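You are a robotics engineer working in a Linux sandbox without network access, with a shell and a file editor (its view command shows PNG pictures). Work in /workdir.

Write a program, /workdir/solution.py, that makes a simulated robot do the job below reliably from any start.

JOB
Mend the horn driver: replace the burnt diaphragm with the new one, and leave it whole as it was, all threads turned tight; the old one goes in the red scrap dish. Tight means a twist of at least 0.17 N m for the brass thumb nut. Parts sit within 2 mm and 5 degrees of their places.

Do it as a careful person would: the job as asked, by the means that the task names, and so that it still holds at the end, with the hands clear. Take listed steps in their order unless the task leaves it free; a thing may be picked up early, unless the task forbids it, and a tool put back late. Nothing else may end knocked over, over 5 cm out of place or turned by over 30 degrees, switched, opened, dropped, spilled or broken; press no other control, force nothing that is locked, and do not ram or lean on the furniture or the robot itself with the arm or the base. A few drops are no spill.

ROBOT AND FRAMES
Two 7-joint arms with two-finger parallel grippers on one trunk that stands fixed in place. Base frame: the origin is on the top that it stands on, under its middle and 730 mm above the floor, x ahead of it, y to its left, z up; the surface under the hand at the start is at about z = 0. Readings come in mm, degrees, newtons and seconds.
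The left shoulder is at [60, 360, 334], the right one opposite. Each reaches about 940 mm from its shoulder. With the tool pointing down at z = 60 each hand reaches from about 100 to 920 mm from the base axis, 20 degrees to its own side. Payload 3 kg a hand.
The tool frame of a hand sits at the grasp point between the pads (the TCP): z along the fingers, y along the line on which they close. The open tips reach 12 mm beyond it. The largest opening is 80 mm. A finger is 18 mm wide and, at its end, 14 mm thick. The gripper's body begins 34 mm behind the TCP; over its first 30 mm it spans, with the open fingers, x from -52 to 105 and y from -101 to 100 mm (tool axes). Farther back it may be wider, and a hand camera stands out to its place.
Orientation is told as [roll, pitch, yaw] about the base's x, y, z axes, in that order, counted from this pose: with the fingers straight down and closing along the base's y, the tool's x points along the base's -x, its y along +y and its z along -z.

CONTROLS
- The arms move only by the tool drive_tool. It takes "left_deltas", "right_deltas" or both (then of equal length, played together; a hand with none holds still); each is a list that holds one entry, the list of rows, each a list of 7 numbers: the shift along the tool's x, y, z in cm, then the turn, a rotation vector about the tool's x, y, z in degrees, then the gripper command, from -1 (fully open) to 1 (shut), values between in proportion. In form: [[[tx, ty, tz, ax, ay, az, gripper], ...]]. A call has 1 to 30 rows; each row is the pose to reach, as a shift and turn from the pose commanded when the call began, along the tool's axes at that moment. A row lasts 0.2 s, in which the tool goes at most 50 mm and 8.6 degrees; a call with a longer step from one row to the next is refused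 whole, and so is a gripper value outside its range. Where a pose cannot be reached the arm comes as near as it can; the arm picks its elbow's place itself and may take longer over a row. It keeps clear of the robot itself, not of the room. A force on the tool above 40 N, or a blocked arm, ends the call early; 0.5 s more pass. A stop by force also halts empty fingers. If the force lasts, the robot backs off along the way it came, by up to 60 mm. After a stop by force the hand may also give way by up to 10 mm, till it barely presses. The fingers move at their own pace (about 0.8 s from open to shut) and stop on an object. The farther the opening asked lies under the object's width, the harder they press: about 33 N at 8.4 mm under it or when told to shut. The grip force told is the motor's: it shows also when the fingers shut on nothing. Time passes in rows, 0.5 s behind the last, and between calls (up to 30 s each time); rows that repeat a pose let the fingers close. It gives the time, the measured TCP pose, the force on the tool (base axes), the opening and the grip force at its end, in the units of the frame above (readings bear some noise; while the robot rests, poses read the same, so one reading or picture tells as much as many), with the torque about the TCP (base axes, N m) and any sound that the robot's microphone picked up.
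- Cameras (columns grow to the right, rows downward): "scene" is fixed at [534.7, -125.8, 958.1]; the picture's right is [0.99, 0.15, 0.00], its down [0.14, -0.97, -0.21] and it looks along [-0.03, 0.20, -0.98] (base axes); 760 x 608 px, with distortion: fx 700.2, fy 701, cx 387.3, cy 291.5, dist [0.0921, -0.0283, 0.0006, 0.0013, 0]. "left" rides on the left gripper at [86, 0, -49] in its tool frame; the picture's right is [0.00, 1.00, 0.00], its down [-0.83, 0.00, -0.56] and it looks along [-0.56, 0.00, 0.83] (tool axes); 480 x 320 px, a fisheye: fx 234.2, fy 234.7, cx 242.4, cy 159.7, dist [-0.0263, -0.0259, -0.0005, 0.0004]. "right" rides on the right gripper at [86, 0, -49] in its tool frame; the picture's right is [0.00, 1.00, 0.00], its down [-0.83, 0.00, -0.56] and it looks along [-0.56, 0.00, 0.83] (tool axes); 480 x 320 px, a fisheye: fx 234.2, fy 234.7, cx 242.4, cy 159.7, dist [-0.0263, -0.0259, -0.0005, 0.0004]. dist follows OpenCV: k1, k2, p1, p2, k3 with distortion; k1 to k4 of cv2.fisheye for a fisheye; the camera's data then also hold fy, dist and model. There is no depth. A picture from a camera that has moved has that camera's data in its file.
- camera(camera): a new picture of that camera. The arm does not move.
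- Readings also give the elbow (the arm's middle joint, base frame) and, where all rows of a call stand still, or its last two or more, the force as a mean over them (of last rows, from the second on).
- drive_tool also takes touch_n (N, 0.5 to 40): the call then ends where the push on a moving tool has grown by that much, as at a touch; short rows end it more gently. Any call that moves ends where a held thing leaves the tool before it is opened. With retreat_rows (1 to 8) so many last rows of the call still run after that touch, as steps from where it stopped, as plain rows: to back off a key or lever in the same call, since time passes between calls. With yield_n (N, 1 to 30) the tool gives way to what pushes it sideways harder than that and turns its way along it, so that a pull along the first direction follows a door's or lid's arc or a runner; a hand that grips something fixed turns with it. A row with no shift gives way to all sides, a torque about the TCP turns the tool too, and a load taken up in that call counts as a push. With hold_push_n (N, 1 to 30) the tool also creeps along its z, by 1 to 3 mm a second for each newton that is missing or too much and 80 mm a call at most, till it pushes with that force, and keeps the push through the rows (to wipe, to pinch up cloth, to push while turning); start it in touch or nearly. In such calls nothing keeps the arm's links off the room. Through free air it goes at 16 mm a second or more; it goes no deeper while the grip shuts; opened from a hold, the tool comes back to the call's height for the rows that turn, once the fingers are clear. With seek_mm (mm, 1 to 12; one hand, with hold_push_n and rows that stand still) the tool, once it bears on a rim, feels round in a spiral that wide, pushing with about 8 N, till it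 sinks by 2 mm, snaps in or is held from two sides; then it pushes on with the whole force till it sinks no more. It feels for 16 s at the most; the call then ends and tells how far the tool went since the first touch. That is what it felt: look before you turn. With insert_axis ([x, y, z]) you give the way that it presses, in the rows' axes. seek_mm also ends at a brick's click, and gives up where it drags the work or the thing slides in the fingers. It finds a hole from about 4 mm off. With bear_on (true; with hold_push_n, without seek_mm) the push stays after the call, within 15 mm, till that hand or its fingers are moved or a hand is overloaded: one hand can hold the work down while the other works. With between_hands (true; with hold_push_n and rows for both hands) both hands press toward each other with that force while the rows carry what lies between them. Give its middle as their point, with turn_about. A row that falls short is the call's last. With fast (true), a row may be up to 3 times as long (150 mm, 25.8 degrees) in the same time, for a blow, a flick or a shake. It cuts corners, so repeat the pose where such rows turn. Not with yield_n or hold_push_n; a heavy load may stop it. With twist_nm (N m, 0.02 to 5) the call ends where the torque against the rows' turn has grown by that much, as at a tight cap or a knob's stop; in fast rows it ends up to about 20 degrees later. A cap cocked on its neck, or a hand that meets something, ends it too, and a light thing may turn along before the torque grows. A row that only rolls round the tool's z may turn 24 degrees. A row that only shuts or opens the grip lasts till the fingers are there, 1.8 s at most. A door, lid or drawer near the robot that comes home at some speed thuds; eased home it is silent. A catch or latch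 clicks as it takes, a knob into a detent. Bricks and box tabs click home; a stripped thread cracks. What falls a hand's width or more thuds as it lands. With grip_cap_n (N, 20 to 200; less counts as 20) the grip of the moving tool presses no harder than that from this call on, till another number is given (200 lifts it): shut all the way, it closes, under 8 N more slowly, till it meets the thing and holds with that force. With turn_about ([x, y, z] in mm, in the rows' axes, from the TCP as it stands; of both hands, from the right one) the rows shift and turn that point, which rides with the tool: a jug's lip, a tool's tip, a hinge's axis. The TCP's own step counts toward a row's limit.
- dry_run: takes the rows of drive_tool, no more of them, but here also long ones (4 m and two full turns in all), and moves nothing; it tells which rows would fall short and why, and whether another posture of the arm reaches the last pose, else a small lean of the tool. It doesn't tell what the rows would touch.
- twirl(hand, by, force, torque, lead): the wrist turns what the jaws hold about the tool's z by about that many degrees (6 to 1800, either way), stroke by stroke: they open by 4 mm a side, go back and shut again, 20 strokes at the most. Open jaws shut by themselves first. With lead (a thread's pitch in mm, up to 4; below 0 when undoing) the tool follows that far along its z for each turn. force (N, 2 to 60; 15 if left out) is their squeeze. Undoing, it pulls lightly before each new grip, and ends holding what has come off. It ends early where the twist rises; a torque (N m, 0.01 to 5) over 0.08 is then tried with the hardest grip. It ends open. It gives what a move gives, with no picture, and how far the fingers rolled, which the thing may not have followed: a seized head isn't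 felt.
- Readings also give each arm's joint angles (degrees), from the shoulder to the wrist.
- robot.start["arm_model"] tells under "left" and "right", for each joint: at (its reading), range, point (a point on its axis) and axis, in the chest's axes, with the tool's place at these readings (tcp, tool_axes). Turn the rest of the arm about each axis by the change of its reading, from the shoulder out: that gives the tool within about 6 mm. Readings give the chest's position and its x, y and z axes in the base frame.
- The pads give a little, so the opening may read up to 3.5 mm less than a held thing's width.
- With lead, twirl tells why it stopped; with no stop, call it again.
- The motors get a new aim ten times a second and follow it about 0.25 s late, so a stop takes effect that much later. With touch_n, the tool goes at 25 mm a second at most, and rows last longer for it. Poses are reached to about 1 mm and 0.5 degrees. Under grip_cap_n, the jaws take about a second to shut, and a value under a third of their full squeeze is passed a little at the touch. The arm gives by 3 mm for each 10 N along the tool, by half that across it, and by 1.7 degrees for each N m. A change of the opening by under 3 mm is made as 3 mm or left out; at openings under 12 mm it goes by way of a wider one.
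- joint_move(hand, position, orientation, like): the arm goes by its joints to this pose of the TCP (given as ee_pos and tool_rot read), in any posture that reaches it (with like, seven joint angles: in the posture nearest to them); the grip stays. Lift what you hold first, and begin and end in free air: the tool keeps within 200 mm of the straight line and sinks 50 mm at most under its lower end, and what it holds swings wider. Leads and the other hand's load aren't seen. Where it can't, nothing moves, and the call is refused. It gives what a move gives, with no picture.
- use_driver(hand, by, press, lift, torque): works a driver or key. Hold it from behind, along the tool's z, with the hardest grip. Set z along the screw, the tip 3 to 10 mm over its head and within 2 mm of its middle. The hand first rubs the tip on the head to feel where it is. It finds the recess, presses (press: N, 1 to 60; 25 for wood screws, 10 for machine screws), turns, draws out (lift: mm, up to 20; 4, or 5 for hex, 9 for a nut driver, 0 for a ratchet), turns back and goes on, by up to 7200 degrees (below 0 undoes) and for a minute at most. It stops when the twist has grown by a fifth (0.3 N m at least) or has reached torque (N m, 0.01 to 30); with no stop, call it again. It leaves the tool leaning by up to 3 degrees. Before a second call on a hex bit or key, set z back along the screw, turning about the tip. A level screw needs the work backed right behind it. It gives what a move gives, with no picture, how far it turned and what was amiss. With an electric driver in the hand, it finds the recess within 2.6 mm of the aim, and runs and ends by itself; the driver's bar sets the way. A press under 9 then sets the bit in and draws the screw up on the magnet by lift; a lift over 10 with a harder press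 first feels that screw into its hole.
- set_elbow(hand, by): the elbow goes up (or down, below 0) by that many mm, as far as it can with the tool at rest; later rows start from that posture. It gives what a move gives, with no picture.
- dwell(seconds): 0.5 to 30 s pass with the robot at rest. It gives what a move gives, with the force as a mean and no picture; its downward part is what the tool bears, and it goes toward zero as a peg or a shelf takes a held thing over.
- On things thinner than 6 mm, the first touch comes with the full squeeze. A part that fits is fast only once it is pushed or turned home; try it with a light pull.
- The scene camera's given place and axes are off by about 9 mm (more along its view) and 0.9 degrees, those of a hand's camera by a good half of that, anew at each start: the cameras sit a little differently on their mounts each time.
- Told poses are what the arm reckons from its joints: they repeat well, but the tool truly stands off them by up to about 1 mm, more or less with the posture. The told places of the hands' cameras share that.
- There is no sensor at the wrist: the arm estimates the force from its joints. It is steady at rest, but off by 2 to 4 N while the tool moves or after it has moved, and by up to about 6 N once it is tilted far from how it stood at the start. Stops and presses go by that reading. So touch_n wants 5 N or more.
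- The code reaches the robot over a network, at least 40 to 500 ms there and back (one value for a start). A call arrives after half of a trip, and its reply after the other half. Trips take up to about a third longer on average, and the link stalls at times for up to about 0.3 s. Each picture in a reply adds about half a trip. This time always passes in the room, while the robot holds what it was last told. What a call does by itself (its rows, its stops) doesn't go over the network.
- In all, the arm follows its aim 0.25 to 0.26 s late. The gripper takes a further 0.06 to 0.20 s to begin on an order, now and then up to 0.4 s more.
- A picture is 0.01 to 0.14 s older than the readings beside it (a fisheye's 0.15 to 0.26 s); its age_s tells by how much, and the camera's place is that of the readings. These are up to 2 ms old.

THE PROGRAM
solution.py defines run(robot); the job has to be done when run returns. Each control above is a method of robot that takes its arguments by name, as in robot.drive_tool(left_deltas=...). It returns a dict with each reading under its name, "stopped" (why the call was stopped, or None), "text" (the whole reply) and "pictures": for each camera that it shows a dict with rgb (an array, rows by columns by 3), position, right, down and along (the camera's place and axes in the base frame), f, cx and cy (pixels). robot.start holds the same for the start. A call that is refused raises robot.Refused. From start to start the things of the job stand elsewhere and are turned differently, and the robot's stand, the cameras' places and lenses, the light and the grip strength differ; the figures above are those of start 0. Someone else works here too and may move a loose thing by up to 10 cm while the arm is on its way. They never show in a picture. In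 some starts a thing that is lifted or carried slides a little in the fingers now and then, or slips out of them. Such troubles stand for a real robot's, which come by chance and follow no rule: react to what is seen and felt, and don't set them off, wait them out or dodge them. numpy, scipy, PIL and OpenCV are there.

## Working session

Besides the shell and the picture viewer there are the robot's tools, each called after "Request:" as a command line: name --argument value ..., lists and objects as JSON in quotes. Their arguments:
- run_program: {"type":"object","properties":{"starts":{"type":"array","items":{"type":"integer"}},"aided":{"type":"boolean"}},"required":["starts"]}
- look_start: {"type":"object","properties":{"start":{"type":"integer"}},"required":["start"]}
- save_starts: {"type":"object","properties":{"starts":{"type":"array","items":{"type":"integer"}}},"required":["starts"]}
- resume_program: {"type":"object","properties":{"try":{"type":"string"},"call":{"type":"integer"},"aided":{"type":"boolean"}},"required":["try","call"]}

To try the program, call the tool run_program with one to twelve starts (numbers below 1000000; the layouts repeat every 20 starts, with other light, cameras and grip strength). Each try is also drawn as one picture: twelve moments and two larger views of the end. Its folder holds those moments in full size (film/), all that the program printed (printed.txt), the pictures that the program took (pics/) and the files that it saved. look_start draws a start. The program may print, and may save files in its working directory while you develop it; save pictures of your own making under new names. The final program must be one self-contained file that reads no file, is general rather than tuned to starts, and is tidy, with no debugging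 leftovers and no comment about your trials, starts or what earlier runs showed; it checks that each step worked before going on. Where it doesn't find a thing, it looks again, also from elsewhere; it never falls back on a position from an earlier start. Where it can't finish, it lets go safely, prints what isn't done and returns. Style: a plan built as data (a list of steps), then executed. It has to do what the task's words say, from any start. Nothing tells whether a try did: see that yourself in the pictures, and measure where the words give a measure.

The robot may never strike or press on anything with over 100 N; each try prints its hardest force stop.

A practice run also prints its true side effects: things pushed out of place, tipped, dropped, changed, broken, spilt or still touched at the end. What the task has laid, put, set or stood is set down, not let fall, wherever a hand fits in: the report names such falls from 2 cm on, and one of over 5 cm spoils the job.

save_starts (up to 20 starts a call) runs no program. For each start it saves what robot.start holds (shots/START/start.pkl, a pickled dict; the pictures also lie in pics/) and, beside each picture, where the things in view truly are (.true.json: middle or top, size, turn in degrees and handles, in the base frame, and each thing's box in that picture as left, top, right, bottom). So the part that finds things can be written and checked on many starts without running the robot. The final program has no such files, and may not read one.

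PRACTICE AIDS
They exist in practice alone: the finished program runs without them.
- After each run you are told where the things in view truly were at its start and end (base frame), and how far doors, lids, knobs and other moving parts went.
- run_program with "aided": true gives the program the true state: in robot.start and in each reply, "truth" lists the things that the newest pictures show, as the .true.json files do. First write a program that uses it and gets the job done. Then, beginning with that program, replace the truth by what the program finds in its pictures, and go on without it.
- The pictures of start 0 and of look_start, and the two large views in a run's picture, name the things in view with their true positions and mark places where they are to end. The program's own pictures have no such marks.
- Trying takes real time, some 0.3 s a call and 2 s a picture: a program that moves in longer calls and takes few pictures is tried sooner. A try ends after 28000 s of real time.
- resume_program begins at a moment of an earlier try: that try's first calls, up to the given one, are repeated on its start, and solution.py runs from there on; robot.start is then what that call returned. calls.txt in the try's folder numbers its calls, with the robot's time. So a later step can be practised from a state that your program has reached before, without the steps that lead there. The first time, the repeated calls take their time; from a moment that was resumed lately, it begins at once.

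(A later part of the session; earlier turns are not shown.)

```bash
cd /workdir; ls; ls dev; wc -l dev/p1_vision.py dev/p2_job.py; cat dev/build.sh
```

```text
__pycache__
dev
pics
runs
shots
solution.py
start0
base.py
build.sh
cal1.py
cal2.py
cal3.py
chroma.py
col.py
draw.py
e1.py
e2.py
e3.py
e4.py
e5.py
e6.py
ed.py
mock.py
mounts.pkl
mounts2.pkl
moved.py
p1_v011.bak
p1_vision.py
p2_job.py
p2_v011.bak
pairs.py
pairs_COVER.pkl
pairs_DIAPHRAGM.pkl
pairs_NUT.pkl
pairs_PAD.pkl
pk.py
prog.py
rec.py
sheet.py
short.sh
snaps.py
t1.py
t10.py
t11.py
t2.py
t20.py
t21.py
t22.py
t23.py
t24.py
t25.py
t26.py
t27.py
t28.py
t29.py
t3.py
t30.py
t31.py
t32.py
t4.py
t5.py
t6.py
t7.py
t8.py
t9.py
vis0.py
  575 dev/p1_vision.py
  702 dev/p2_job.py
 1277 total
#!/bin/sh
cd /workdir/dev; cat p1_vision.py p2_job.py > prog.py
if [ "$1" = rec ]; then cat prog.py rec.py > ../solution.py; elif [ "$1" = final ]; then cp prog.py ../solution.py; fi
```

```bash
cd /workdir; cat dev/p1_vision.py
```

```text
"""Replace the burnt diaphragm of the horn driver, working with the right hand.

Lengths are in mm, angles in degrees. A pose is [x, y, z, yaw, lean_x, lean_y]:
a place, a turn about the upright axis, then a lean (a rotation vector about the
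base's x and y). A part's pose is that of the middle of its foot; the hand's is
that of its grasp point, with x ahead (away from its camera), y along the jaws
and z up.
"""
from dataclasses import dataclass, replace

import cv2
import numpy as np
from scipy.optimize import least_squares
from scipy.spatial.transform import Rotation

X, Y, Z, YAW, LEAN_X, LEAN_Y = range(6)
TOOL_AXES = np.diag([-1.0, 1.0, -1.0])


class Trouble(Exception):
    """Something did not go as planned; the step may be tried again."""


# ---------------------------------------------------------------- geometry

def axes_of(pose):
    lean = Rotation.from_rotvec([pose[LEAN_X], pose[LEAN_Y], 0], degrees=True)
    return (lean * Rotation.from_euler("z", pose[YAW], degrees=True)).as_matrix()


def to_base(pose, points):
    return np.asarray(points, float) @ axes_of(pose).T + pose[:3]


def to_local(pose, points):
    return (np.asarray(points, float) - pose[:3]) @ axes_of(pose)


def pose_of(place, axes):
    up = axes[:, Z]
    side = np.hypot(up[X], up[Y]) + 1e-9
    lean = np.array([-up[Y], up[X], 0]) * np.degrees(np.arctan2(side, up[Z])) / side
    level = Rotation.from_rotvec(-lean, degrees=True).as_matrix() @ axes
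    return np.r_[place, np.degrees(np.arctan2(level[Y, X], level[X, X])), lean[:2]]


def seen_from(frame, pose):
    """The pose in the frame of another."""
    return pose_of(to_local(frame, pose[:3]), axes_of(frame).T @ axes_of(pose))


def carried(frame, pose):
    """The pose in the base frame of a thing that has the given one in another frame."""
    result = pose_of(to_base(frame, pose[:3]), axes_of(frame) @ axes_of(pose))
    return turned_to(result, nearest_turn(result[YAW], frame[YAW] + pose[YAW], 360))


def upright(place, z, yaw):
    return np.array([place[X], place[Y], z, yaw, 0.0, 0.0])


def shifted(pose, x=0.0, y=0.0, z=0.0):
    """The pose moved along its own axes."""
    return np.r_[to_base(pose, [x, y, z]), pose[3:]]


def raised(pose, z):
    return np.r_[pose[:2], z, pose[3:]]


def pitched(pose, angle):
    """The pose leant about its own y."""
    return carried(pose, np.array([0, 0, 0, 0, 0, angle], float))


def turned_to(pose, yaw):
    return np.r_[pose[:3], yaw, pose[4:]]


def apart(a, b):
    return np.hypot(a[X] - b[X], a[Y] - b[Y])


def tilt_of(pose):
    return np.hypot(pose[LEAN_X], pose[LEAN_Y])


def nearest_turn(yaw, wanted, period):
    return wanted + (yaw - wanted + period / 2) % period - period / 2


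def grid_around(place, radius, step):
    ticks = np.arange(-radius, radius + step / 2, step)
    return np.stack(np.meshgrid(place[X] + ticks, place[Y] + ticks), -1)


def at_height(grid, z):
    return np.concatenate([grid, np.broadcast_to(z, grid.shape[:-1])[..., None]], -1)


def disc(radius, z, inner=0.0, step=2.0):
    grid = grid_around((0, 0), radius, step)
    distance = np.linalg.norm(grid, axis=-1)
    return at_height(grid[(distance >= inner) & (distance <= radius)], z)


# ---------------------------------------------------------------- the things

# A colour is told by three tones: log(R/G), log(G/B) and log brightness.
MAT_TONES = np.array([-0.05, 0.32, 4.5])
WOOD_OVER_MAT = np.array([0.35, 0.20, 0.37])
GREY_TONES = np.array([-0.135, -0.25])
# The span of each tone for each material, counted from the board's wood.
MATERIALS = {
    "wood": ((-0.08, 0.08), (-0.12, 0.15), (-1.0, 1.0)),
    "mat": ((-0.60, -0.26), (-0.45, -0.05), (-1.5, 1.0)),
    "brass": ((-0.10, 0.35), (0.28, 2.00), (-2.0, 1.0)),
    "ring": ((0.40, 1.00), (-0.04, 0.45), (-1.5, 1.0)),
    "dish": ((0.33, 1.30), (-0.50, -0.08), (-1.8, 1.0)),
    "felt": ((-0.21, -0.06), (-0.36, -0.14), (-0.6, 1.0)),
    "black": ((-0.28, 0.00), (-0.60, -0.17), (-3.0, -0.6)),
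    "scorched": ((-0.40, 0.60), (-0.60, 0.40), (-4.0, -1.15)),
    "paper": ((-0.22, -0.04), (-0.40, -0.10), (-0.9, 1.0)),
    "grey": ((-0.26, -0.04), (-0.60, -0.15), (-3.0, 1.0)),
}


@dataclass(frozen=True)
class Shape:
    """What a thing looks like, in its own frame."""
    patches: tuple      # rings of colour: material, z, inner and outer radius, weight
    rims: tuple = ()    # round edges: x, y, radius, z, side seen, channel, its sign inside
    solids: tuple = ()  # cylinders that hide edges: x, y, radius, bottom, top
    period: float = 0   # the turn after which it looks the same; 0 if it is round
    least: float = 0.4  # the colour score from which a place is worth a closer look

    @property
    def core(self):
        return replace(self, rims=tuple(rim for rim in self.rims if rim[:2] == (0, 0)), period=0)


@dataclass(frozen=True)
class Kind:
    """A loose part: its looks, how it is held and where it sits in the driver."""
    shape: Shape
    radius: float
    height: float
    grip_z: float        # the grasp point over its foot
    seat_z: float        # its foot over the table when it rests in the driver
    entry_z: float       # its foot where it first meets the driver
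    squash: float = 0.0  # how far a soft part gives in the grip
    play: float = 0.0    # how far it can lie off the middle of its seat
    top_rims: tuple = () # rims to go by on the bench, where shadow swallows its lower edge

    @property
    def solids(self):
        return self.shape.solids or ((0, 0, self.radius, 0, self.height),)

    @property
    def lying_shape(self):
        return replace(self.shape, rims=self.top_rims or self.shape.rims)


BOARD_TOP, BOARD_HALF, BOARD_MIDDLE = 9.0, (275.0, 110.0), (0.0, -5.0)
DISH_FLOOR, DISH_RIM, DISH_HALF = 13.0, 31.0, (47.5, 65.0)
PLATE_TOP, COVER_TOP, STUD_TOP, STUD_X = 55.0, 79.0, 92.0, 39.0
BASE_TOP, BASE_HALF, LEAFLET_TOP = 17.0, 52.0, 265.0
THREAD_PITCH, THREAD_TURNS = 1.0, 6.0
STUDS = (-STUD_X, STUD_X)

MAGNET = Shape(
    patches=(("grey", PLATE_TOP, 25, 44, 0.5), ("wood", BOARD_TOP, 85, 100, 0.5)),
    rims=((0, 0, 48.1, 54.7, "all", "pale", 1),
          *((x, y, 2.75, 17.5, "all", "light", 1) for x in (-44, 44) for y in (-44, 44))),
    solids=((0, 0, 48, 17, PLATE_TOP), (0, 0, 27, PLATE_TOP, COVER_TOP),
            *((x, 0, 9, PLATE_TOP, COVER_TOP) for x in STUDS),
            *((x, 0, 12, COVER_TOP, 93) for x in STUDS)),
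    period=90, least=0.65)
WHOLE_DRIVER = replace(
    MAGNET, period=180,
    rims=(*MAGNET.rims, (0, 0, 26.85, 78.7, "far", "light", -1),
          *((x, 0, 12.2, 93, "far", "yellow", 1) for x in STUDS),
          *((x, 0, 3.25, 93, "all", "light", -1) for x in STUDS)))
DISH = Shape(patches=(("dish", 22, 26, 42, 1.0), ("dish", 22, 88, 98, -1.0)), least=0.5)

NUT = Kind(
    Shape(patches=(("brass", 10, 4, 11, 1.0), ("brass", 10, 19, 25, -1.0)),
          rims=((0, 0, 12.15, 14, "far", "yellow", 1), (0, 0, 3.15, 14, "all", "light", -1),
                (0, 0, 12.0, 3, "near", "yellow", 1)), least=0.3),
    radius=12.2, height=14, grip_z=14,
    seat_z=COVER_TOP + THREAD_PITCH * THREAD_TURNS, entry_z=STUD_TOP)
COVER = Kind(
    Shape(patches=(("black", 18, 0, 24, 1.0), ("black", 18, 36, 50, -1.0)),
          rims=((0, 0, 26.8, 24, "far", "light", -1), (0, 0, 26.8, 0, "near", "light", -1),
                *((x, 0, 8.85, 24, "far", "light", -1) for x in STUDS),
                *((x, 0, 8.85, 0, "near", "light", -1) for x in STUDS),
                *((x, 0, 3.2, 24, "all", "light", -1) for x in STUDS)),
          solids=((0, 0, 26.8, 0, 24.6),
                  *((x * k, 0, r, 0, 24.6) for x in STUDS for k, r in ((1, 8.8), (0.75, 8.5)))),
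          period=180),
    radius=26.8, height=24, grip_z=18, seat_z=PLATE_TOP, entry_z=STUD_TOP)
PAD = Kind(
    Shape(patches=(("felt", 9, 0, 17, 1.0), ("felt", 9, 26, 32, -0.6)),
          rims=((0, 0, 20, 12, "far", None, 1), (0, 0, 20, 3, "near", "tint", -1))),
    radius=20.1, height=12, grip_z=15.5, seat_z=63, entry_z=66, squash=16, play=2,
    top_rims=((0, 0, 20.1, 12, "all", "pale", 1),))
DIAPHRAGM = Kind(
    Shape(patches=(("ring", 13, 13, 21, 1.0), ("ring", 13, 29, 35, -1.0)),
          rims=((0, 0, 22, 17, "far", "warm", 1), (0, 0, 21.5, 6, "near", "warm", 1),
                (0, 0, 15.4, 17, "all", None, 1)), least=0.3),
    radius=22, height=17, grip_z=18.5, seat_z=49, entry_z=PLATE_TOP)

# The hand: how far its tips reach, and the edge of a tip as its camera sees it.
TIP_REACH = 12.0
FINGER_HALF, FINGER_THICK, TIP_EDGE_Z = 9.0, 14.0, -8.9
BODY_X, BODY_HALF, BODY_Z = (-105.0, 52.0), 101.0, 34.0


# ---------------------------------------------------------------- seeing

def sample(image, pixels):
    pixels = pixels.astype(np.float32)
    return cv2.remap(image, pixels[..., 0], pixels[..., 1], cv2.INTER_LINEAR,
                     borderMode=cv2.BORDER_REPLICATE)


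class Camera:
    """What has been learnt about a camera: its true seat, and the green mat's colour in it."""

    def __init__(self):
        self.mount = np.zeros(6)
        self.mat = MAT_TONES

    def balance(self, tones):
        """The tones counted from those of the board's wood."""
        some = tones[::3, ::3].reshape(-1, 3)
        for width in (0.15, 0.10, 0.07):
            alike = np.linalg.norm(some[:, :2] - self.mat[:2], axis=1) < width
            if alike.mean() > 0.03:
                self.mat = np.median(some[alike], axis=0)
        return (tones - self.mat - WOOD_OVER_MAT).astype(np.float32)


class View:
    """One picture; for the hand's camera, with the hand's pose, opening and load (kind, pose)."""

    def __init__(self, picture, camera, hand=None, opening=0.0, load=None):
        self.picture, self.camera = picture, camera
        self.hand, self.opening, self.load = hand, opening, load
        axes = np.array([picture["right"], picture["down"], picture["along"]], float).T
        self.axes = Rotation.from_matrix(axes).as_matrix()
        self.rgb = cv2.GaussianBlur(picture["rgb"].astype(np.float32), (0, 0), 0.6)
        red, green, blue = np.log(self.rgb + 5).transpose(2, 0, 1)
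        light = np.log(self.rgb.mean(2) + 5)
        self.tones = camera.balance(np.dstack([red - green, green - blue, light]))
        tint = np.linalg.norm(self.tones[..., :2] - GREY_TONES, axis=2).astype(np.float32)
        self.channels = {"yellow": green - blue, "warm": red - blue, "light": light,
                         "tint": tint, "pale": light - 4 * tint}

    def frame(self):
        mount = self.camera.mount
        turn = Rotation.from_rotvec(mount[3:], degrees=True).as_matrix()
        return self.picture["position"] + self.axes @ mount[:3], self.axes @ turn

    def project(self, points):
        eye, axes = self.frame()
        x, y, z = np.moveaxis((points - eye) @ axes, -1, 0)
        picture, k = self.picture, self.picture["dist"]
        if picture["model"] == "fisheye":
            side = np.hypot(x, y) + 1e-9
            angle = np.arctan2(side, z)
            gain = angle * np.polyval([k[3], k[2], k[1], k[0], 1], angle ** 2) / side
        else:
            gain = np.polyval([k[4], k[1], k[0], 1], np.minimum((x * x + y * y) / z ** 2, 1)) / z
        return np.stack([picture["cx"] + picture["f"] * gain * x,
                         picture["cy"] + picture["fy"] * gain * y], -1)

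    def sees(self, points):
        """Which points lie in the picture and are not behind the fingers or their load."""
        height, width = self.rgb.shape[:2]
        pixels = self.project(points)
        seen = np.all((pixels > 3) & (pixels < (width - 4, height - 4)), -1)
        if self.hand is None:
            return seen
        seen &= np.linalg.norm(pixels - (width / 2, height / 2), axis=-1) < 0.47 * width
        eye = to_local(self.hand, self.frame()[0])
        rays = to_local(self.hand, points) - eye

        def crossing(x):
            share = (x - eye[X]) / np.maximum(rays[..., X], 1e-6)
            return share < 1, eye[Y] + share * rays[..., Y], eye[Z] + share * rays[..., Z]

        for x in (-FINGER_HALF, FINGER_HALF):
            behind, y, z = crossing(x)
            seen &= ~(behind & (z > TIP_EDGE_Z - 2) & (np.abs(y) > self.opening / 2 - 1))
        seen &= crossing(0.0)[2] < 18
        if self.load is not None:
            kind, pose = self.load
            local, eye = to_local(pose, points).reshape(-1, 3), to_local(pose, self.frame()[0])
            for x, y, radius, bottom, top in kind.solids:
                seen &= ~blocked(local, eye, (x, y, radius + 2, bottom - 7, top)).reshape(seen.shape)
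        return seen

    def share_of(self, material, points):
        """How much each point of a grid looks like the material, from 0 to 1."""
        tones = sample(self.tones, self.project(points))
        low, high = np.array(MATERIALS[material]).T
        inside = np.minimum(tones - low, high - tones) / (0.06, 0.08, 0.3)
        return (np.clip(inside + 0.5, 0, 1).prod(-1) * self.sees(points)).astype(np.float32)


def spots(views, shape, place, radius, levels):
    """Poses near the place where the colours suit a thing with its foot at one of the levels."""
    step = 2.0 if radius < 250 else 3.0
    grid = grid_around(place, radius + max(patch[3] for patch in shape.patches), step)
    scores = np.zeros((len(levels), *grid.shape[:2]), np.float32)
    for material, z, inner, outer, weight in shape.patches:
        distance = np.linalg.norm(grid_around((0, 0), step * np.ceil(outer / step), step), axis=-1)
        ring = ((distance >= inner) & (distance <= outer)).astype(np.float32)
        for score, level in zip(scores, levels):
            share = np.mean([view.share_of(material, at_height(grid, level + z))
                             for view in views], axis=0)
            score += weight * cv2.filter2D(share, -1, ring / ring.sum())
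    scores[:, np.linalg.norm(grid - place[:2], axis=-1) > radius] = 0
    found = []
    while scores.max() > shape.least and len(found) < 5:
        layer, row, column = np.unravel_index(scores.argmax(), scores.shape)
        found.append(upright(grid[row, column], levels[layer], place[YAW]))
        scores[:, np.linalg.norm(grid - grid[row, column], axis=-1) < 2 * shape.patches[0][3]] = 0
    return found


def coloured(views, pose, material, z, inner, outer):
    """How much a ring at that height of a thing looks like the material, in the best view."""
    points = to_base(pose, disc(outer, z, inner))[None]
    return max(view.share_of(material, points).sum() / max(view.sees(points).sum(), 20)
               for view in views)


def is_bare(view, pose, material, radius):
    """Whether next to nothing but the material shows round the place."""
    points = to_base(pose, disc(radius, 0))[None]
    return np.mean(view.sees(points) - view.share_of(material, points)) < 0.15


def outline(shape, eye):
    """Points on the rims in sight from the eye, their outward normals and their rims' numbers."""
    points, normals, numbers = [], [], []
    for number, (x, y, radius, z, side, _, _) in enumerate(shape.rims):
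        angles = np.linspace(0, 2 * np.pi, int(np.clip(2.5 * radius, 20, 90)), endpoint=False)
        normal = np.stack([np.cos(angles), np.sin(angles), 0 * angles], 1)
        point = np.array([x, y, z]) + radius * normal
        near = ((eye - point) * normal).sum(1) > 0
        keep = {"near": near, "far": ~near, "all": near | ~near}[side]
        beside = point + (0, 0, 1) if side == "all" else point + 0.8 * normal
        for solid in shape.solids:
            keep = keep & ~blocked(beside, eye, solid)
        points.append(point[keep])
        normals.append(normal[keep])
        numbers.append(np.full(keep.sum(), number))
    return np.concatenate(points), np.concatenate(normals), np.concatenate(numbers)


def blocked(points, eye, solid):
    x, y, radius, bottom, top = solid
    rays, start = eye - points, points[:, :2] - (x, y)
    low, high = (np.clip((z - points[:, Z]) / rays[:, Z], 0, 1) for z in (bottom, top))
    closest = -(start * rays[:, :2]).sum(1) / ((rays[:, :2] ** 2).sum(1) + 1e-9)
    passing = start + np.clip(closest, low, high)[:, None] * rays[:, :2]
    return (np.linalg.norm(passing, axis=1) < radius) & (points[:, Z] < top - 0.5)


class Edges:
    """The edges that a picture shows within reach (in pixels) of where model points should be."""

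    def __init__(self, view, pose, points, tangents, normals, cues, reach):
        self.view, self.points = view, points
        pixels = view.project(to_base(pose, points))
        along = view.project(to_base(pose, points + 0.1 * tangents)) - pixels
        along /= np.linalg.norm(along, axis=1)[:, None] + 1e-12
        across = along[:, ::-1] * (1, -1)
        outward = view.project(to_base(pose, points + 0.1 * normals)) - pixels
        across *= np.sign((outward * across).sum(1))[:, None]
        steps = np.arange(-reach - 3, reach + 3.25, 0.5)
        lines = pixels[:, None] + across[:, None] * steps[:, None]

        def profile(image, rows):
            return sum(sample(image, lines[rows] + k * along[rows, None]) for k in (-1, 0, 1)) / 3

        every = np.arange(len(points))
        slope = np.linalg.norm(np.gradient(profile(view.rgb, every), 0.5, axis=1), axis=2)
        contrast = slope / 60
        for name, image in view.channels.items():
            rows = [row for row in every if cues[row][0] == name]
            if rows:
                values = profile(image, rows) * np.array([[cues[row][1]] for row in rows])
                contrast[rows, 2:-2] = values[:, :-4] - values[:, 4:]
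        nearness = np.exp(-0.5 * (steps / (0.8 * reach)) ** 2) * (np.abs(steps) <= reach)
        best = np.clip((contrast * nearness).argmax(1), 6, len(steps) - 7)
        strength = contrast[every, best]
        window = np.arange(-2, 3)
        best = best + slope[every[:, None], best[:, None] + window].argmax(1) - 2
        peak = slope[every[:, None], best[:, None] + window]
        peak = peak - peak.min(1)[:, None] + 1e-6
        self.offsets = steps[best] + 0.5 * (peak @ window) / peak.sum(1)
        self.found, self.across = pixels + across * self.offsets[:, None], across
        self.weights = np.clip(strength / 0.15, 0, 1) * (strength > 0.05)

    def misfit(self, pose):
        gaps = self.view.project(to_base(pose, self.points)) - self.found
        return (gaps * self.across).sum(1) * self.weights

    def hits(self, within):
        return (np.abs(self.offsets) < within) & (self.weights > 0)


def edges_of(views, shape, pose, reach, pinch=1.0):
    """The edges of a thing in each view that shows some of it; pinch narrows it along its y."""
    result = []
    for view in views:
        points, normals, numbers = outline(shape, to_local(pose, view.frame()[0]))
        tangents = np.cross((0, 0, 1), normals) * (1, pinch, 1)
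        points = points * (1, pinch, 1)
        seen = view.sees(to_base(pose, points))
        if seen.any():
            cues = [shape.rims[number][5:] for number in numbers[seen]]
            result.append(
                Edges(view, pose, points[seen], tangents[seen], normals[seen], cues, reach))
    return result


def support(views, shape, pose, within=1.2, pinch=1.0):
    """The share of a thing's outline that shows where the pose puts it, in the poorest view."""
    edges = edges_of(views, shape, pose, within + 1, pinch)
    if len(edges) < len(views):
        return 0.0
    return min(each.hits(within).sum() / max(len(each.points), 30) for each in edges)


def solve(misfit, count, softness):
    """The change of so many numbers that makes the misfit least, heeding outliers little."""
    return least_squares(lambda change: np.r_[misfit(change), 0.01 * change], np.zeros(count),
                         loss="cauchy", f_scale=softness, max_nfev=12).x


def changed(pose, free, change):
    pose = np.array(pose, float)
    pose[list(free)] += change
    return pose


def fit(views, shape, pose, free, reaches=(5, 3, 2)):
    """The pose that lays the thing's outline on the pictures; only the free numbers change."""
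    for reach in reaches:
        edges = edges_of(views, shape, pose, reach)
        if edges:
            pose = changed(pose, free, solve(
                lambda change: np.concatenate(
                    [each.misfit(changed(pose, free, change)) for each in edges]),
                len(free), reach / 4))
    return pose


def fit_roughly(views, shape, pose, radius, rise):
    """The pose moved, by up to radius sideways and rise in height, to the strongest outline."""
    shifts = np.concatenate([disc(radius, z, step=1.5) for z in np.arange(-rise, rise + 1, 3.0)])
    scores = np.zeros(len(shifts))
    for view in views:
        points, normals, numbers = outline(shape, to_local(pose, view.frame()[0]))
        for number, (*_, channel, sign) in enumerate(shape.rims):
            rows = np.flatnonzero((numbers == number) & view.sees(to_base(pose, points)))[::2]
            if channel and rows.size:
                inside, outside = (
                    sample(view.channels[channel], view.project(
                        to_base(pose, points[rows] + side * normals[rows]) + shifts[:, None]))
                    for side in (-1.3, 1.3))
                scores += np.tanh(sign * (inside - outside) / 0.15).sum(1)
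    return np.r_[pose[:3] + shifts[scores.argmax()], pose[3:]]


def fit_middle(views, shape, pose, radius, rise):
    """Fit the place of a thing by the rims round its axis."""
    pose = fit_roughly(views, shape.core, pose, radius, rise)
    return fit(views, shape.core, pose, (X, Y, Z), (3, 2))


def fit_turn(views, shape, pose, radius, rise):
    """Fit a thing that is not round: first its middle, then its turn, then both."""
    pose = fit_middle(views, shape, pose, radius, rise)
    yaws = pose[YAW] + np.arange(-shape.period / 2, shape.period / 2, 3.0)
    pose[YAW] = max(yaws, key=lambda yaw: support(views, shape, turned_to(pose, yaw), 2.5))
    return fit(views, shape, pose, (X, Y, Z, YAW))


def fit_lying(views, shape, pose):
    """Fit a loose part, which may lean any way; also tell how much of its outline shows."""
    free = (X, Y, Z, LEAN_X, LEAN_Y) + ((YAW,) if shape.period else ())
    leans = [pose[4:]] + [25 * np.array([np.cos(a), np.sin(a)]) for a in np.arange(6) * np.pi / 3]
    middle = to_base(pose, (0, 0, shape.patches[0][1]))
    best, best_support = pose, -1.0
    for lean in leans:
        guess = shifted(np.r_[middle, pose[YAW], lean], z=-shape.patches[0][1])
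        guess = (fit_turn if shape.period else fit_roughly)(views, shape, guess, 10, 9)
        guess = fit(views, shape, guess, free)
        share = support(views, shape, guess)
        if share > best_support + 0.03:
            best, best_support = guess, share
        if best_support > 0.75:
            break
    return best, best_support


def tip_edges(view, reach):
    """The edges of both fingertips, which tie the camera to the hand."""
    points = np.array([(-FINGER_HALF, side * (view.opening / 2 + y), TIP_EDGE_Z)
                       for side in (-1, 1) for y in np.arange(3.0, 8.5, 0.5)])
    tangents, normals = (np.tile(axis, (len(points), 1)) for axis in ((0, 1, 0), (0, 0, -1)))
    return Edges(view, view.hand, points, tangents, normals, [("light", -1)] * len(points), reach)


def calibrate(views, poses):
    """Learn the hand camera's seat from views of the whole driver, each with its own fit."""
    camera, pose, free = views[0].camera, poses[0], (X, Y, Z, YAW)
    for reach in (None, 5, 3, 2, 2):
        if reach is None:
            edges = [each for view, own in zip(views, poses)
                     for each in edges_of([view], WHOLE_DRIVER, own, 2)]
            tips = []
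        else:
            edges = edges_of(views, WHOLE_DRIVER, pose, reach)
            tips = [tip_edges(view, 2 * reach) for view in views]
        mount = camera.mount

        def misfit(change):
            camera.mount = mount + change[4:]
            return np.concatenate([each.misfit(changed(pose, free, change[:4])) for each in edges]
                                  + [each.misfit(each.view.hand) for each in tips]
                                  + [0.05 * camera.mount, [0.3 * (pose[Z] + change[Z])]])

        change = solve(misfit, 10, (reach or 20) / 4)
        camera.mount, pose = mount + change[4:], changed(pose, free, change[:4])
    return pose


def dish_pose(view, place, level):
    """The dish as a whole red rectangle round the place, with y along its length; or None."""
    step, radius = 2.0, 150.0
    grid = at_height(grid_around(place, radius, step), level + DISH_RIM - 3)
    red = (view.share_of("dish", grid) > 0.4).astype(np.uint8)
    red = cv2.morphologyEx(red, cv2.MORPH_OPEN, np.ones((3, 3)))
    contours, _ = cv2.findContours(red, cv2.RETR_EXTERNAL, cv2.CHAIN_APPROX_SIMPLE)
    if not contours:
        return None
    middle, size, angle = cv2.minAreaRect(max(contours, key=cv2.contourArea))
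    if np.abs(np.sort(size) * step - 2 * np.array(DISH_HALF)).max() > 16:
        return None
    return upright(grid[0, 0, :2] + step * np.array(middle), level,
                   angle if size[0] < size[1] else angle + 90)


def tall_things(views, driver):
    """Points on what stands beside the board: the leaflet, which leans back from its foot."""
    step = 6.0
    grid = at_height(grid_around(driver, 450, step), driver[Z])
    paper = np.max([view.share_of("paper", grid) for view in views], axis=0) > 0.5
    paper = (paper & ~over_board(driver, grid, 25)).astype(np.uint8)
    paper = cv2.morphologyEx(paper, cv2.MORPH_OPEN, np.ones((3, 3)))
    paper = cv2.morphologyEx(paper, cv2.MORPH_CLOSE, np.ones((31, 31)))
    depth = step * cv2.distanceTransform(paper, cv2.DIST_L2, 3)
    return at_height(grid[..., :2], np.minimum(2.5 * depth, LEAFLET_TOP))[depth > 0]


def over_board(driver, points, margin=0.0):
    inside = np.abs(to_local(driver, points)[..., :2] - BOARD_MIDDLE) - BOARD_HALF
    return inside.max(-1) < margin
```

```bash
cd /workdir; sed -n 1,380p dev/p2_job.py
```

```text
# ---------------------------------------------------------------- the arms

SHOULDER = (60.0, -360.0)
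WRIST_TURNS = (-95.0, 185.0)  # the hand's usable yaws, counted from the arm's heading
WRIST_Z, WRIST_ROOM = 210.0, 345.0  # the wrist over the grasp point; its room from the shoulder
LEFT_REST = (520.0, 480.0, 420.0)


def heading_to(place):
    return np.degrees(np.arctan2(place[Y] - SHOULDER[Y], place[X] - SHOULDER[X]))


def usable_yaws(place, wanted, spacing):
    """Yaws so far apart that the wrist can take at the place, nearest to the wanted one first."""
    low, high = heading_to(place) + np.array(WRIST_TURNS)
    yaws = wanted + np.arange(-720, 720, spacing)
    return sorted(yaws[(yaws >= low) & (yaws <= high)], key=lambda yaw: abs(yaw - wanted))


def cramp(hand):
    """How much nearer to the shoulder the wrist comes than the folded elbow likes."""
    return max(0.0, WRIST_ROOM - apart(to_base(hand, (0, 0, WRIST_Z)), SHOULDER))


def eased(hand):
    """An upright pose of the hand, leant away from the shoulder where that eases the elbow."""
    heading, lean = np.radians(heading_to(hand)), min(25.0, np.degrees(cramp(hand) / WRIST_Z))
    return np.r_[hand[:4], -lean * np.sin(heading), lean * np.cos(heading)]


def crowding(hand, opening, points):
    """How far the points come into the room that the fingers and the gripper's body need."""
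    x, y, z = to_local(hand, points).T
    fingers = np.max([abs(x) - FINGER_HALF, abs(y) - opening / 2 - FINGER_THICK,
                      -TIP_REACH - z], axis=0)
    body = np.max([BODY_X[0] - x, x - BODY_X[1], abs(y) - BODY_HALF, BODY_Z - z], axis=0)
    return max(0.0, 5 - fingers.min(initial=5), 10 - body.min(initial=10))


class Arm:
    """One arm. It keeps the pose last commanded, its aim, since rows count from there."""

    def __init__(self, robot, side):
        self.robot, self.side, self.reply = robot, side, robot.start
        self.aim, self.asked_opening = self.pose, min(self.read("opening"), 80.0)

    def read(self, name):
        return self.reply[f"{self.side}_{name}"]

    @property
    def pose(self):
        turn = Rotation.from_euler("xyz", self.read("tool_rot"), degrees=True)
        pose = pose_of(self.read("ee_pos"), turn.as_matrix())
        middle = heading_to(pose) + np.mean(WRIST_TURNS)
        return turned_to(pose, nearest_turn(pose[YAW], middle, 360))

    def drive(self, path, **options):
        """Run through (pose, opening) pairs, one a row; tell whether nothing stopped the hand."""
        axes, turn, rows = axes_of(self.aim) @ TOOL_AXES, np.zeros(3), []
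        for pose, opening in path:
            short = Rotation.from_matrix(axes.T @ axes_of(pose) @ TOOL_AXES).as_rotvec(degrees=True)
            long = short * (1 - 360 / max(np.linalg.norm(short), 1.0))
            turn = long if np.linalg.norm(long - turn) < np.linalg.norm(short - turn) else short
            row = np.r_[(pose[:3] - self.aim[:3]) @ axes / 10, turn, 1 - opening / 40]
            rows.append(row.round(4).tolist())
        self.reply = self.robot.drive_tool(**{f"{self.side}_deltas": [rows]}, **options)
        self.aim, self.asked_opening = path[-1]
        if self.reply["stopped"] or "hold_push_n" in options:
            self.aim = self.pose
        return not self.reply["stopped"]

    def move(self, pose, step=30.0, **options):
        """Go straight to the pose at so many mm a row; tell whether nothing stopped the hand."""
        change = pose - self.aim
        count = max(np.linalg.norm(change[:3]) / step, (abs(change[YAW]) + tilt_of(change)) / 8)
        poses = [*np.linspace(self.aim, pose, int(count) + 2)[1:], pose]
        return all(self.drive([(each, self.asked_opening) for each in poses[k:k + 20]], **options)
                   for k in range(0, len(poses), 20))

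    def settle(self, pose):
        """Take out what the hand falls short of the pose by."""
        for _ in range(2):
            if 0.4 < apart(self.pose, pose) < 3:
                self.aim = np.r_[self.pose[:2], self.aim[2:]]
                self.move(pose)

    def jaws(self, opening, **options):
        self.drive([(self.aim, min(opening, 80.0))], **options)

    def seek(self):
        """Feel round for the hole under what the hand bears on, and push it home."""
        self.drive([(self.aim, self.asked_opening)] * 2, hold_push_n=8, seek_mm=4)

    def stroke(self, start, turn, rise, force, pace=23.5):
        """Open round a nut, wind back to the start yaw, grip with the force and turn it."""
        def rolled(pose, yaw, rise, pace):
            count = int(abs(yaw - pose[YAW]) / pace) + 1
            return np.linspace(pose, shifted(turned_to(pose, yaw), z=rise), count + 1)[1:]

        wide = 2 * NUT.radius + 10
        back = rolled(self.aim, start, 0.0, 23.5)
        forth = rolled(back[-1], start + turn, rise, pace)
        path = [(pose, wide) for pose in (self.aim, *back)]
        path += [(pose, 0.0) for pose in (back[-1], *forth)]
        if not self.drive(path, grip_cap_n=force):
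            raise Trouble("the hand was stopped while turning a nut")

    def holds(self, kind):
        width = 2 * kind.radius
        return (width - kind.squash - 5 < self.read("opening") < width + 3
                and self.read("finger_force") > 3)


# ---------------------------------------------------------------- the job

CARRY_Z, SURVEY_Z = 135.0, 290.0
LIGHT_GRIP, HARD_GRIP = 21.0, 38.0
TIGHT_TWIST = 0.22  # N m, with a margin over the 0.17 asked for
FLAT, SEEN = 6.0, 0.5  # the tilt that counts as none; the share of an outline that must show
# Spare places to lay parts down and places to search from, in the driver's frame.
SPARE_PLACES = ((-170, -25), (120, 35), (-100, -165), (0, -165), (100, -165))
LOOKOUTS = ((0, 0), (170, -60), (-130, -60), (280, 0))
# Views for calibration: the yaw from the arm's heading, the hand's height, its pitch.
CALIBRATION_VIEWS = ((0, 220, 0), (-90, 160, 0), (0, 140, 0), (0, 150, -20), (90, 150, 0))


@dataclass(eq=False)
class Part:
    name: str
    kind: Kind
    aside: tuple = ()        # where it waits meanwhile, in the driver's frame
    seat_x: float = 0.0      # where it belongs on the line through the studs
    shiny: bool = None       # whether its dome shines, for a diaphragm
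    pose: np.ndarray = None  # where it was last seen or put
    fallen: bool = False     # whether it fell there, so that it has to be set down anew


class Job:
    """What is known of the bench, and the steps that the plan is made of."""

    def __init__(self, robot):
        self.robot = robot
        self.arm, self.left = Arm(robot, "right"), Arm(robot, "left")
        self.camera, self.scene_camera = Camera(), Camera()
        self.parts = {part.name: part for part in (
            Part("near nut", NUT, (-155, -88), -STUD_X), Part("far nut", NUT, (-113, -92), STUD_X),
            Part("cover", COVER, (-135, 50)), Part("felt pad", PAD, (-122, -30)),
            Part("burnt diaphragm", DIAPHRAGM, shiny=False),
            Part("new diaphragm", DIAPHRAGM, shiny=True))}
        self.driver, self.dish, self.tall = None, None, np.zeros((0, 3))
        self.held, self.hold = None, None  # the part in the hand, and its pose in the hand's frame
        self.clinging = False              # whether it stayed on a finger when they last opened
        self.slant = 0.0                   # the turn of the pictures, changed after a vain search

    # ------------------------------------------------------------ moving about

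    def move(self, pose, **options):
        arrived = self.arm.move(pose, **options)
        self.check_held()
        return arrived

    def check_held(self):
        if self.held is not None and not self.arm.holds(self.held.kind):
            part, self.held = self.held, None
            part.fallen = True
            part.pose = upright(self.arm.pose, self.driver[Z] + BOARD_TOP, self.arm.pose[YAW])
            raise Trouble(f"the {part.name} slipped out of the fingers")

    def rise(self):
        if self.arm.aim[Z] < CARRY_Z - 1:
            self.move(raised(self.arm.aim, CARRY_Z), step=15)

    def travel(self, pose):
        """Go to a pose by way of the carrying height."""
        self.rise()
        arrived = self.move(raised(pose, max(pose[Z], CARRY_Z)))
        if arrived and pose[Z] < CARRY_Z:
            arrived = self.move(pose, step=5, touch_n=10)
        if not arrived or np.linalg.norm((self.arm.pose - pose)[:3]) > 4:
            raise Trouble("the hand did not get where it was sent")

    def obstacles(self, place, but):
        """The top points of each thing round the place."""
        ground = at_height(grid_around(place, 130, 4), self.driver[Z]).reshape(-1, 3)
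        ground[over_board(self.driver, ground), Z] += BOARD_TOP
        base = at_height(grid_around((0, 0), BASE_HALF, 4), BASE_TOP).reshape(-1, 3)
        studs = np.array([(x, 0, STUD_TOP) for x in STUDS])
        things = [ground, self.tall, to_base(self.driver, np.r_[base, disc(48, PLATE_TOP)]),
                  to_base(self.driver, studs)]
        if self.dish is not None:
            tray = at_height(grid_around((0, 0), DISH_HALF[Y], 2.5), DISH_RIM).reshape(-1, 3)
            beyond = (np.abs(tray[:, :2]) - DISH_HALF).max(1)
            things.append(to_base(self.dish, tray[(beyond <= 0) & (beyond > -6)]))
        return things + [to_base(part.pose, np.concatenate([
            disc(radius, top) + (x, y, 0) for x, y, radius, _, top in part.kind.solids]))
            for part in self.lying(but)]

    def lying(self, but=None):
        return [part for part in self.parts.values()
                if part.pose is not None and part not in (but, self.held)]

    def roomiest(self, hands, opening, but=None, handicaps=0.0):
        """Of some poses for the hand, best liked first, the one that keeps clearest of things."""
        things = self.obstacles(hands[0], but)
        costs = [sum(crowding(hand, opening, points) ** 2 for points in things)
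                 + (cramp(hand) / 6) ** 2 + 0.3 * rank for rank, hand in enumerate(hands)]
        return hands[int(np.argmin(np.add(costs, handicaps)))]

    # ------------------------------------------------------------ looking

    def snap(self):
        picture = self.robot.camera(camera="right")["pictures"]["right"]
        load = None if self.held is None else (self.held.kind, carried(self.arm.pose, self.hold))
        return View(picture, self.camera, self.arm.pose, self.arm.read("opening"), load)

    def look(self, hand):
        self.rise()
        if self.held is None:
            self.arm.asked_opening = 80.0
        self.travel(hand)
        return self.snap()

    def look_before(self, hand):
        """A picture of the place where the hand is to go, from over it."""
        return self.look(eased(shifted(upright(hand, CARRY_Z, hand[YAW]), x=30)))

    def views_of(self, place, height=CARRY_Z):
        """Two pictures of the place from different sides."""
        hands = [eased(shifted(upright(place, height, yaw), x=30))
                 for yaw in usable_yaws(place, self.driver[YAW] + self.slant, 30)]
        last = self.roomiest(hands, 80)
        others = [hand for hand in hands if 45 < abs(hand[YAW] - last[YAW]) < 135]
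        first = self.roomiest(sorted(others, key=lambda hand: -hand[YAW]), 80)
        return [self.look(first), self.look(last)]

    def likely_places(self, shape, last):
        """Where a thing may be: where it was, then wherever its colours show from higher up."""
        if last is not None:
            yield last
        centre = self.driver if last is None else last
        lookouts = sorted((shifted(self.driver, x, y) for x, y in LOOKOUTS),
                          key=lambda lookout: apart(lookout, centre))
        tried = []
        for lookout in lookouts:
            for yaw in usable_yaws(lookout, self.driver[YAW] + self.slant, 180):
                view = self.look(eased(upright(lookout, 230, yaw)))
                found = spots([view], shape, lookout, 240, [self.driver[Z] + BOARD_TOP])
                for spot in sorted(found, key=lambda spot: apart(spot, centre)):
                    standing = np.linalg.norm(self.tall[:, :2] - spot[:2], axis=1) < 20
                    if not standing.any() and all(apart(spot, old) > 15 for old in tried):
                        tried.append(spot)
                        yield spot

    def search(self, name, shape, last, levels, identify, height=CARRY_Z):
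        """The pose of a thing and the pictures that show it; identify fits and judges a guess."""
        for place in self.likely_places(shape, last):
            views = self.views_of(place, height)
            for guess in [place] + spots(views, shape, place, 60, np.add(levels, self.driver[Z])):
                pose = identify(views, guess)
                if pose is not None:
                    self.slant = 0.0
                    return pose, views
        self.slant = nearest_turn(self.slant + 70, 0, 180)
        raise Trouble(f"the {name} was not found")

    def find_driver(self):
        def identify(views, guess):
            pose = fit_turn(views, MAGNET, turned_to(guess, self.driver[YAW]), 15, 0)
            pose = fit(views, MAGNET, upright(pose, self.driver[Z], pose[YAW]), (X, Y, YAW), (3, 2))
            return pose if support(views, MAGNET, pose) > SEEN else None

        self.driver, views = self.search("driver", MAGNET, self.driver, [0], identify)
        return views

    def find_dish(self):
        def identify(views, guess):
            poses = [dish_pose(view, guess, self.driver[Z]) for view in views]
            return next((pose for pose in poses[::-1] if pose is not None), None)

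        self.dish, _ = self.search("scrap dish", DISH, self.dish, [0], identify, height=190)

    def find(self, part):
        """Update where the part lies, and give the pictures that show it."""
        shape = part.kind.shape

        def identify(views, guess):
            if apart(guess, self.seat_of(part)) < 12:
                self.driver = fit(views, MAGNET, self.driver, (X, Y, YAW))
                pose = fit_middle(views, shape, self.seat_of(part), 4, 6)
                if (self.in_seat(part, pose) and support(views, shape.core, pose) > SEEN
                        and self.may_be(part, views, pose)):
                    return self.at_rest(part, views, pose)
            pose, share = fit_lying(views, part.kind.lying_shape, guess)
            if share > SEEN + 0.1 and self.may_be(part, views, pose):
                return self.at_rest(part, views, pose)
            return None

        part.pose, views = self.search(part.name, shape, part.pose, range(0, 100, 9), identify)
        return views

    def may_be(self, part, views, pose):
        """Whether a fitted outline has the part's colours and is not that of its like."""
        if not -10 < pose[Z] < 110 or coloured(views, pose, *part.kind.shape.patches[0][:4]) < 0.4:
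            return False
        if part.shiny is not None:
            return part.shiny == (coloured(views, pose, "scorched", 12, 0, 10) < 0.5)
        return not any(other is not part and other.kind is part.kind
                       and apart(other.pose, pose) < other.kind.radius
                       for other in self.parts.values())

    def at_rest(self, part, views, pose):
        """A fitted pose made exact where the part lies flat on something known."""
        levels = self.driver[Z] + np.array([0, BOARD_TOP, DISH_FLOOR, COVER_TOP, part.kind.seat_z])
        level = levels[np.abs(levels - pose[Z]).argmin()]
        flat = upright(pose, level if abs(level - pose[Z]) < 2 else pose[Z], pose[YAW])
        flat, shape = self.refit(part, views, flat), part.kind.lying_shape
        leans = support(views, shape, pose) > support(views, shape, flat) + 0.08
        return pose if leans and tilt_of(pose) > FLAT else flat

    def shape_at(self, part, pose):
        """In the driver only a part's round middle stands out."""
        return part.kind.shape.core if self.in_seat(part, pose) else part.kind.lying_shape

    def refit(self, part, views, pose):
        shape = self.shape_at(part, pose)
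        return fit(views, shape, pose, (X, Y, YAW) if shape.period else (X, Y), (3, 2))

    def seat_of(self, part):
        return shifted(self.driver, x=part.seat_x, z=part.kind.seat_z)

    def in_seat(self, part, pose):
        """Whether the pose is the part's place; a nut may be anywhere on its thread."""
        seat, period = self.seat_of(part), part.kind.shape.period
        lowest = seat[Z] - (THREAD_PITCH * THREAD_TURNS if part.kind is NUT else 0)
        turn = nearest_turn(pose[YAW] - seat[YAW], 0, period) if period else 0
        return (apart(pose, seat) < 1.8 + part.kind.play and lowest - 3 < pose[Z] < seat[Z] + 2
                and tilt_of(pose) < FLAT and abs(turn) < 4)

    def is_seated(self, part):
        return self.in_seat(part, part.pose)

    # ------------------------------------------------------------ taking and putting

    def reach_for(self, part, views):
        """Bring the open fingers round a part that the pictures show, after a closer look."""
        kind = part.kind
        opening = min(2 * kind.radius + 16, 80)
        wanted = nearest_turn(part.pose[YAW], self.driver[YAW], 180) if kind.shape.period else None
        yaws = (usable_yaws(part.pose, self.driver[YAW], 15) if wanted is None
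                else usable_yaws(part.pose, wanted, 180))
        pitches = (0,) if self.is_seated(part) else (0, 20, -20)
        hands = [pitched(shifted(turned_to(part.pose, yaw), z=kind.grip_z + abs(pitch) / 10), pitch)
                 for pitch in pitches for yaw in yaws]
        hand = self.roomiest(hands, opening, part, np.repeat(np.abs(pitches), len(yaws)))
        grasp = seen_from(part.pose, hand)
        self.arm.asked_opening = opening
        self.travel(shifted(hand, z=28))
        view = self.snap()
        if support([view], self.shape_at(part, part.pose), part.pose, 3.0) < SEEN:
            raise Trouble(f"the {part.name} is no longer where it was")
        part.pose = self.refit(part, [*views, view], part.pose)
        yaw, hand = hand[YAW], carried(part.pose, grasp)
        hand[YAW] = nearest_turn(hand[YAW], yaw, 360)
        self.move(shifted(hand, z=6), step=4, touch_n=8)
        self.move(hand, step=1.5, touch_n=6)
        if np.linalg.norm((self.arm.pose - hand)[:3]) > 3.5:
            raise Trouble(f"the fingers met something on the way to the {part.name}")
        self.arm.settle(hand)

    def note_hold(self, part):
        """The jaws have centred the part along their line; the rest is as it was seen."""
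        self.held, self.hold = part, seen_from(self.arm.pose, part.pose)
        self.hold[Y] = 0.0
        self.hold[YAW] = nearest_turn(self.hold[YAW], 0, 180) if part.kind.shape.period else 0.0

    def take(self, part, views):
        kind = part.kind
        self.reach_for(part, views)
```

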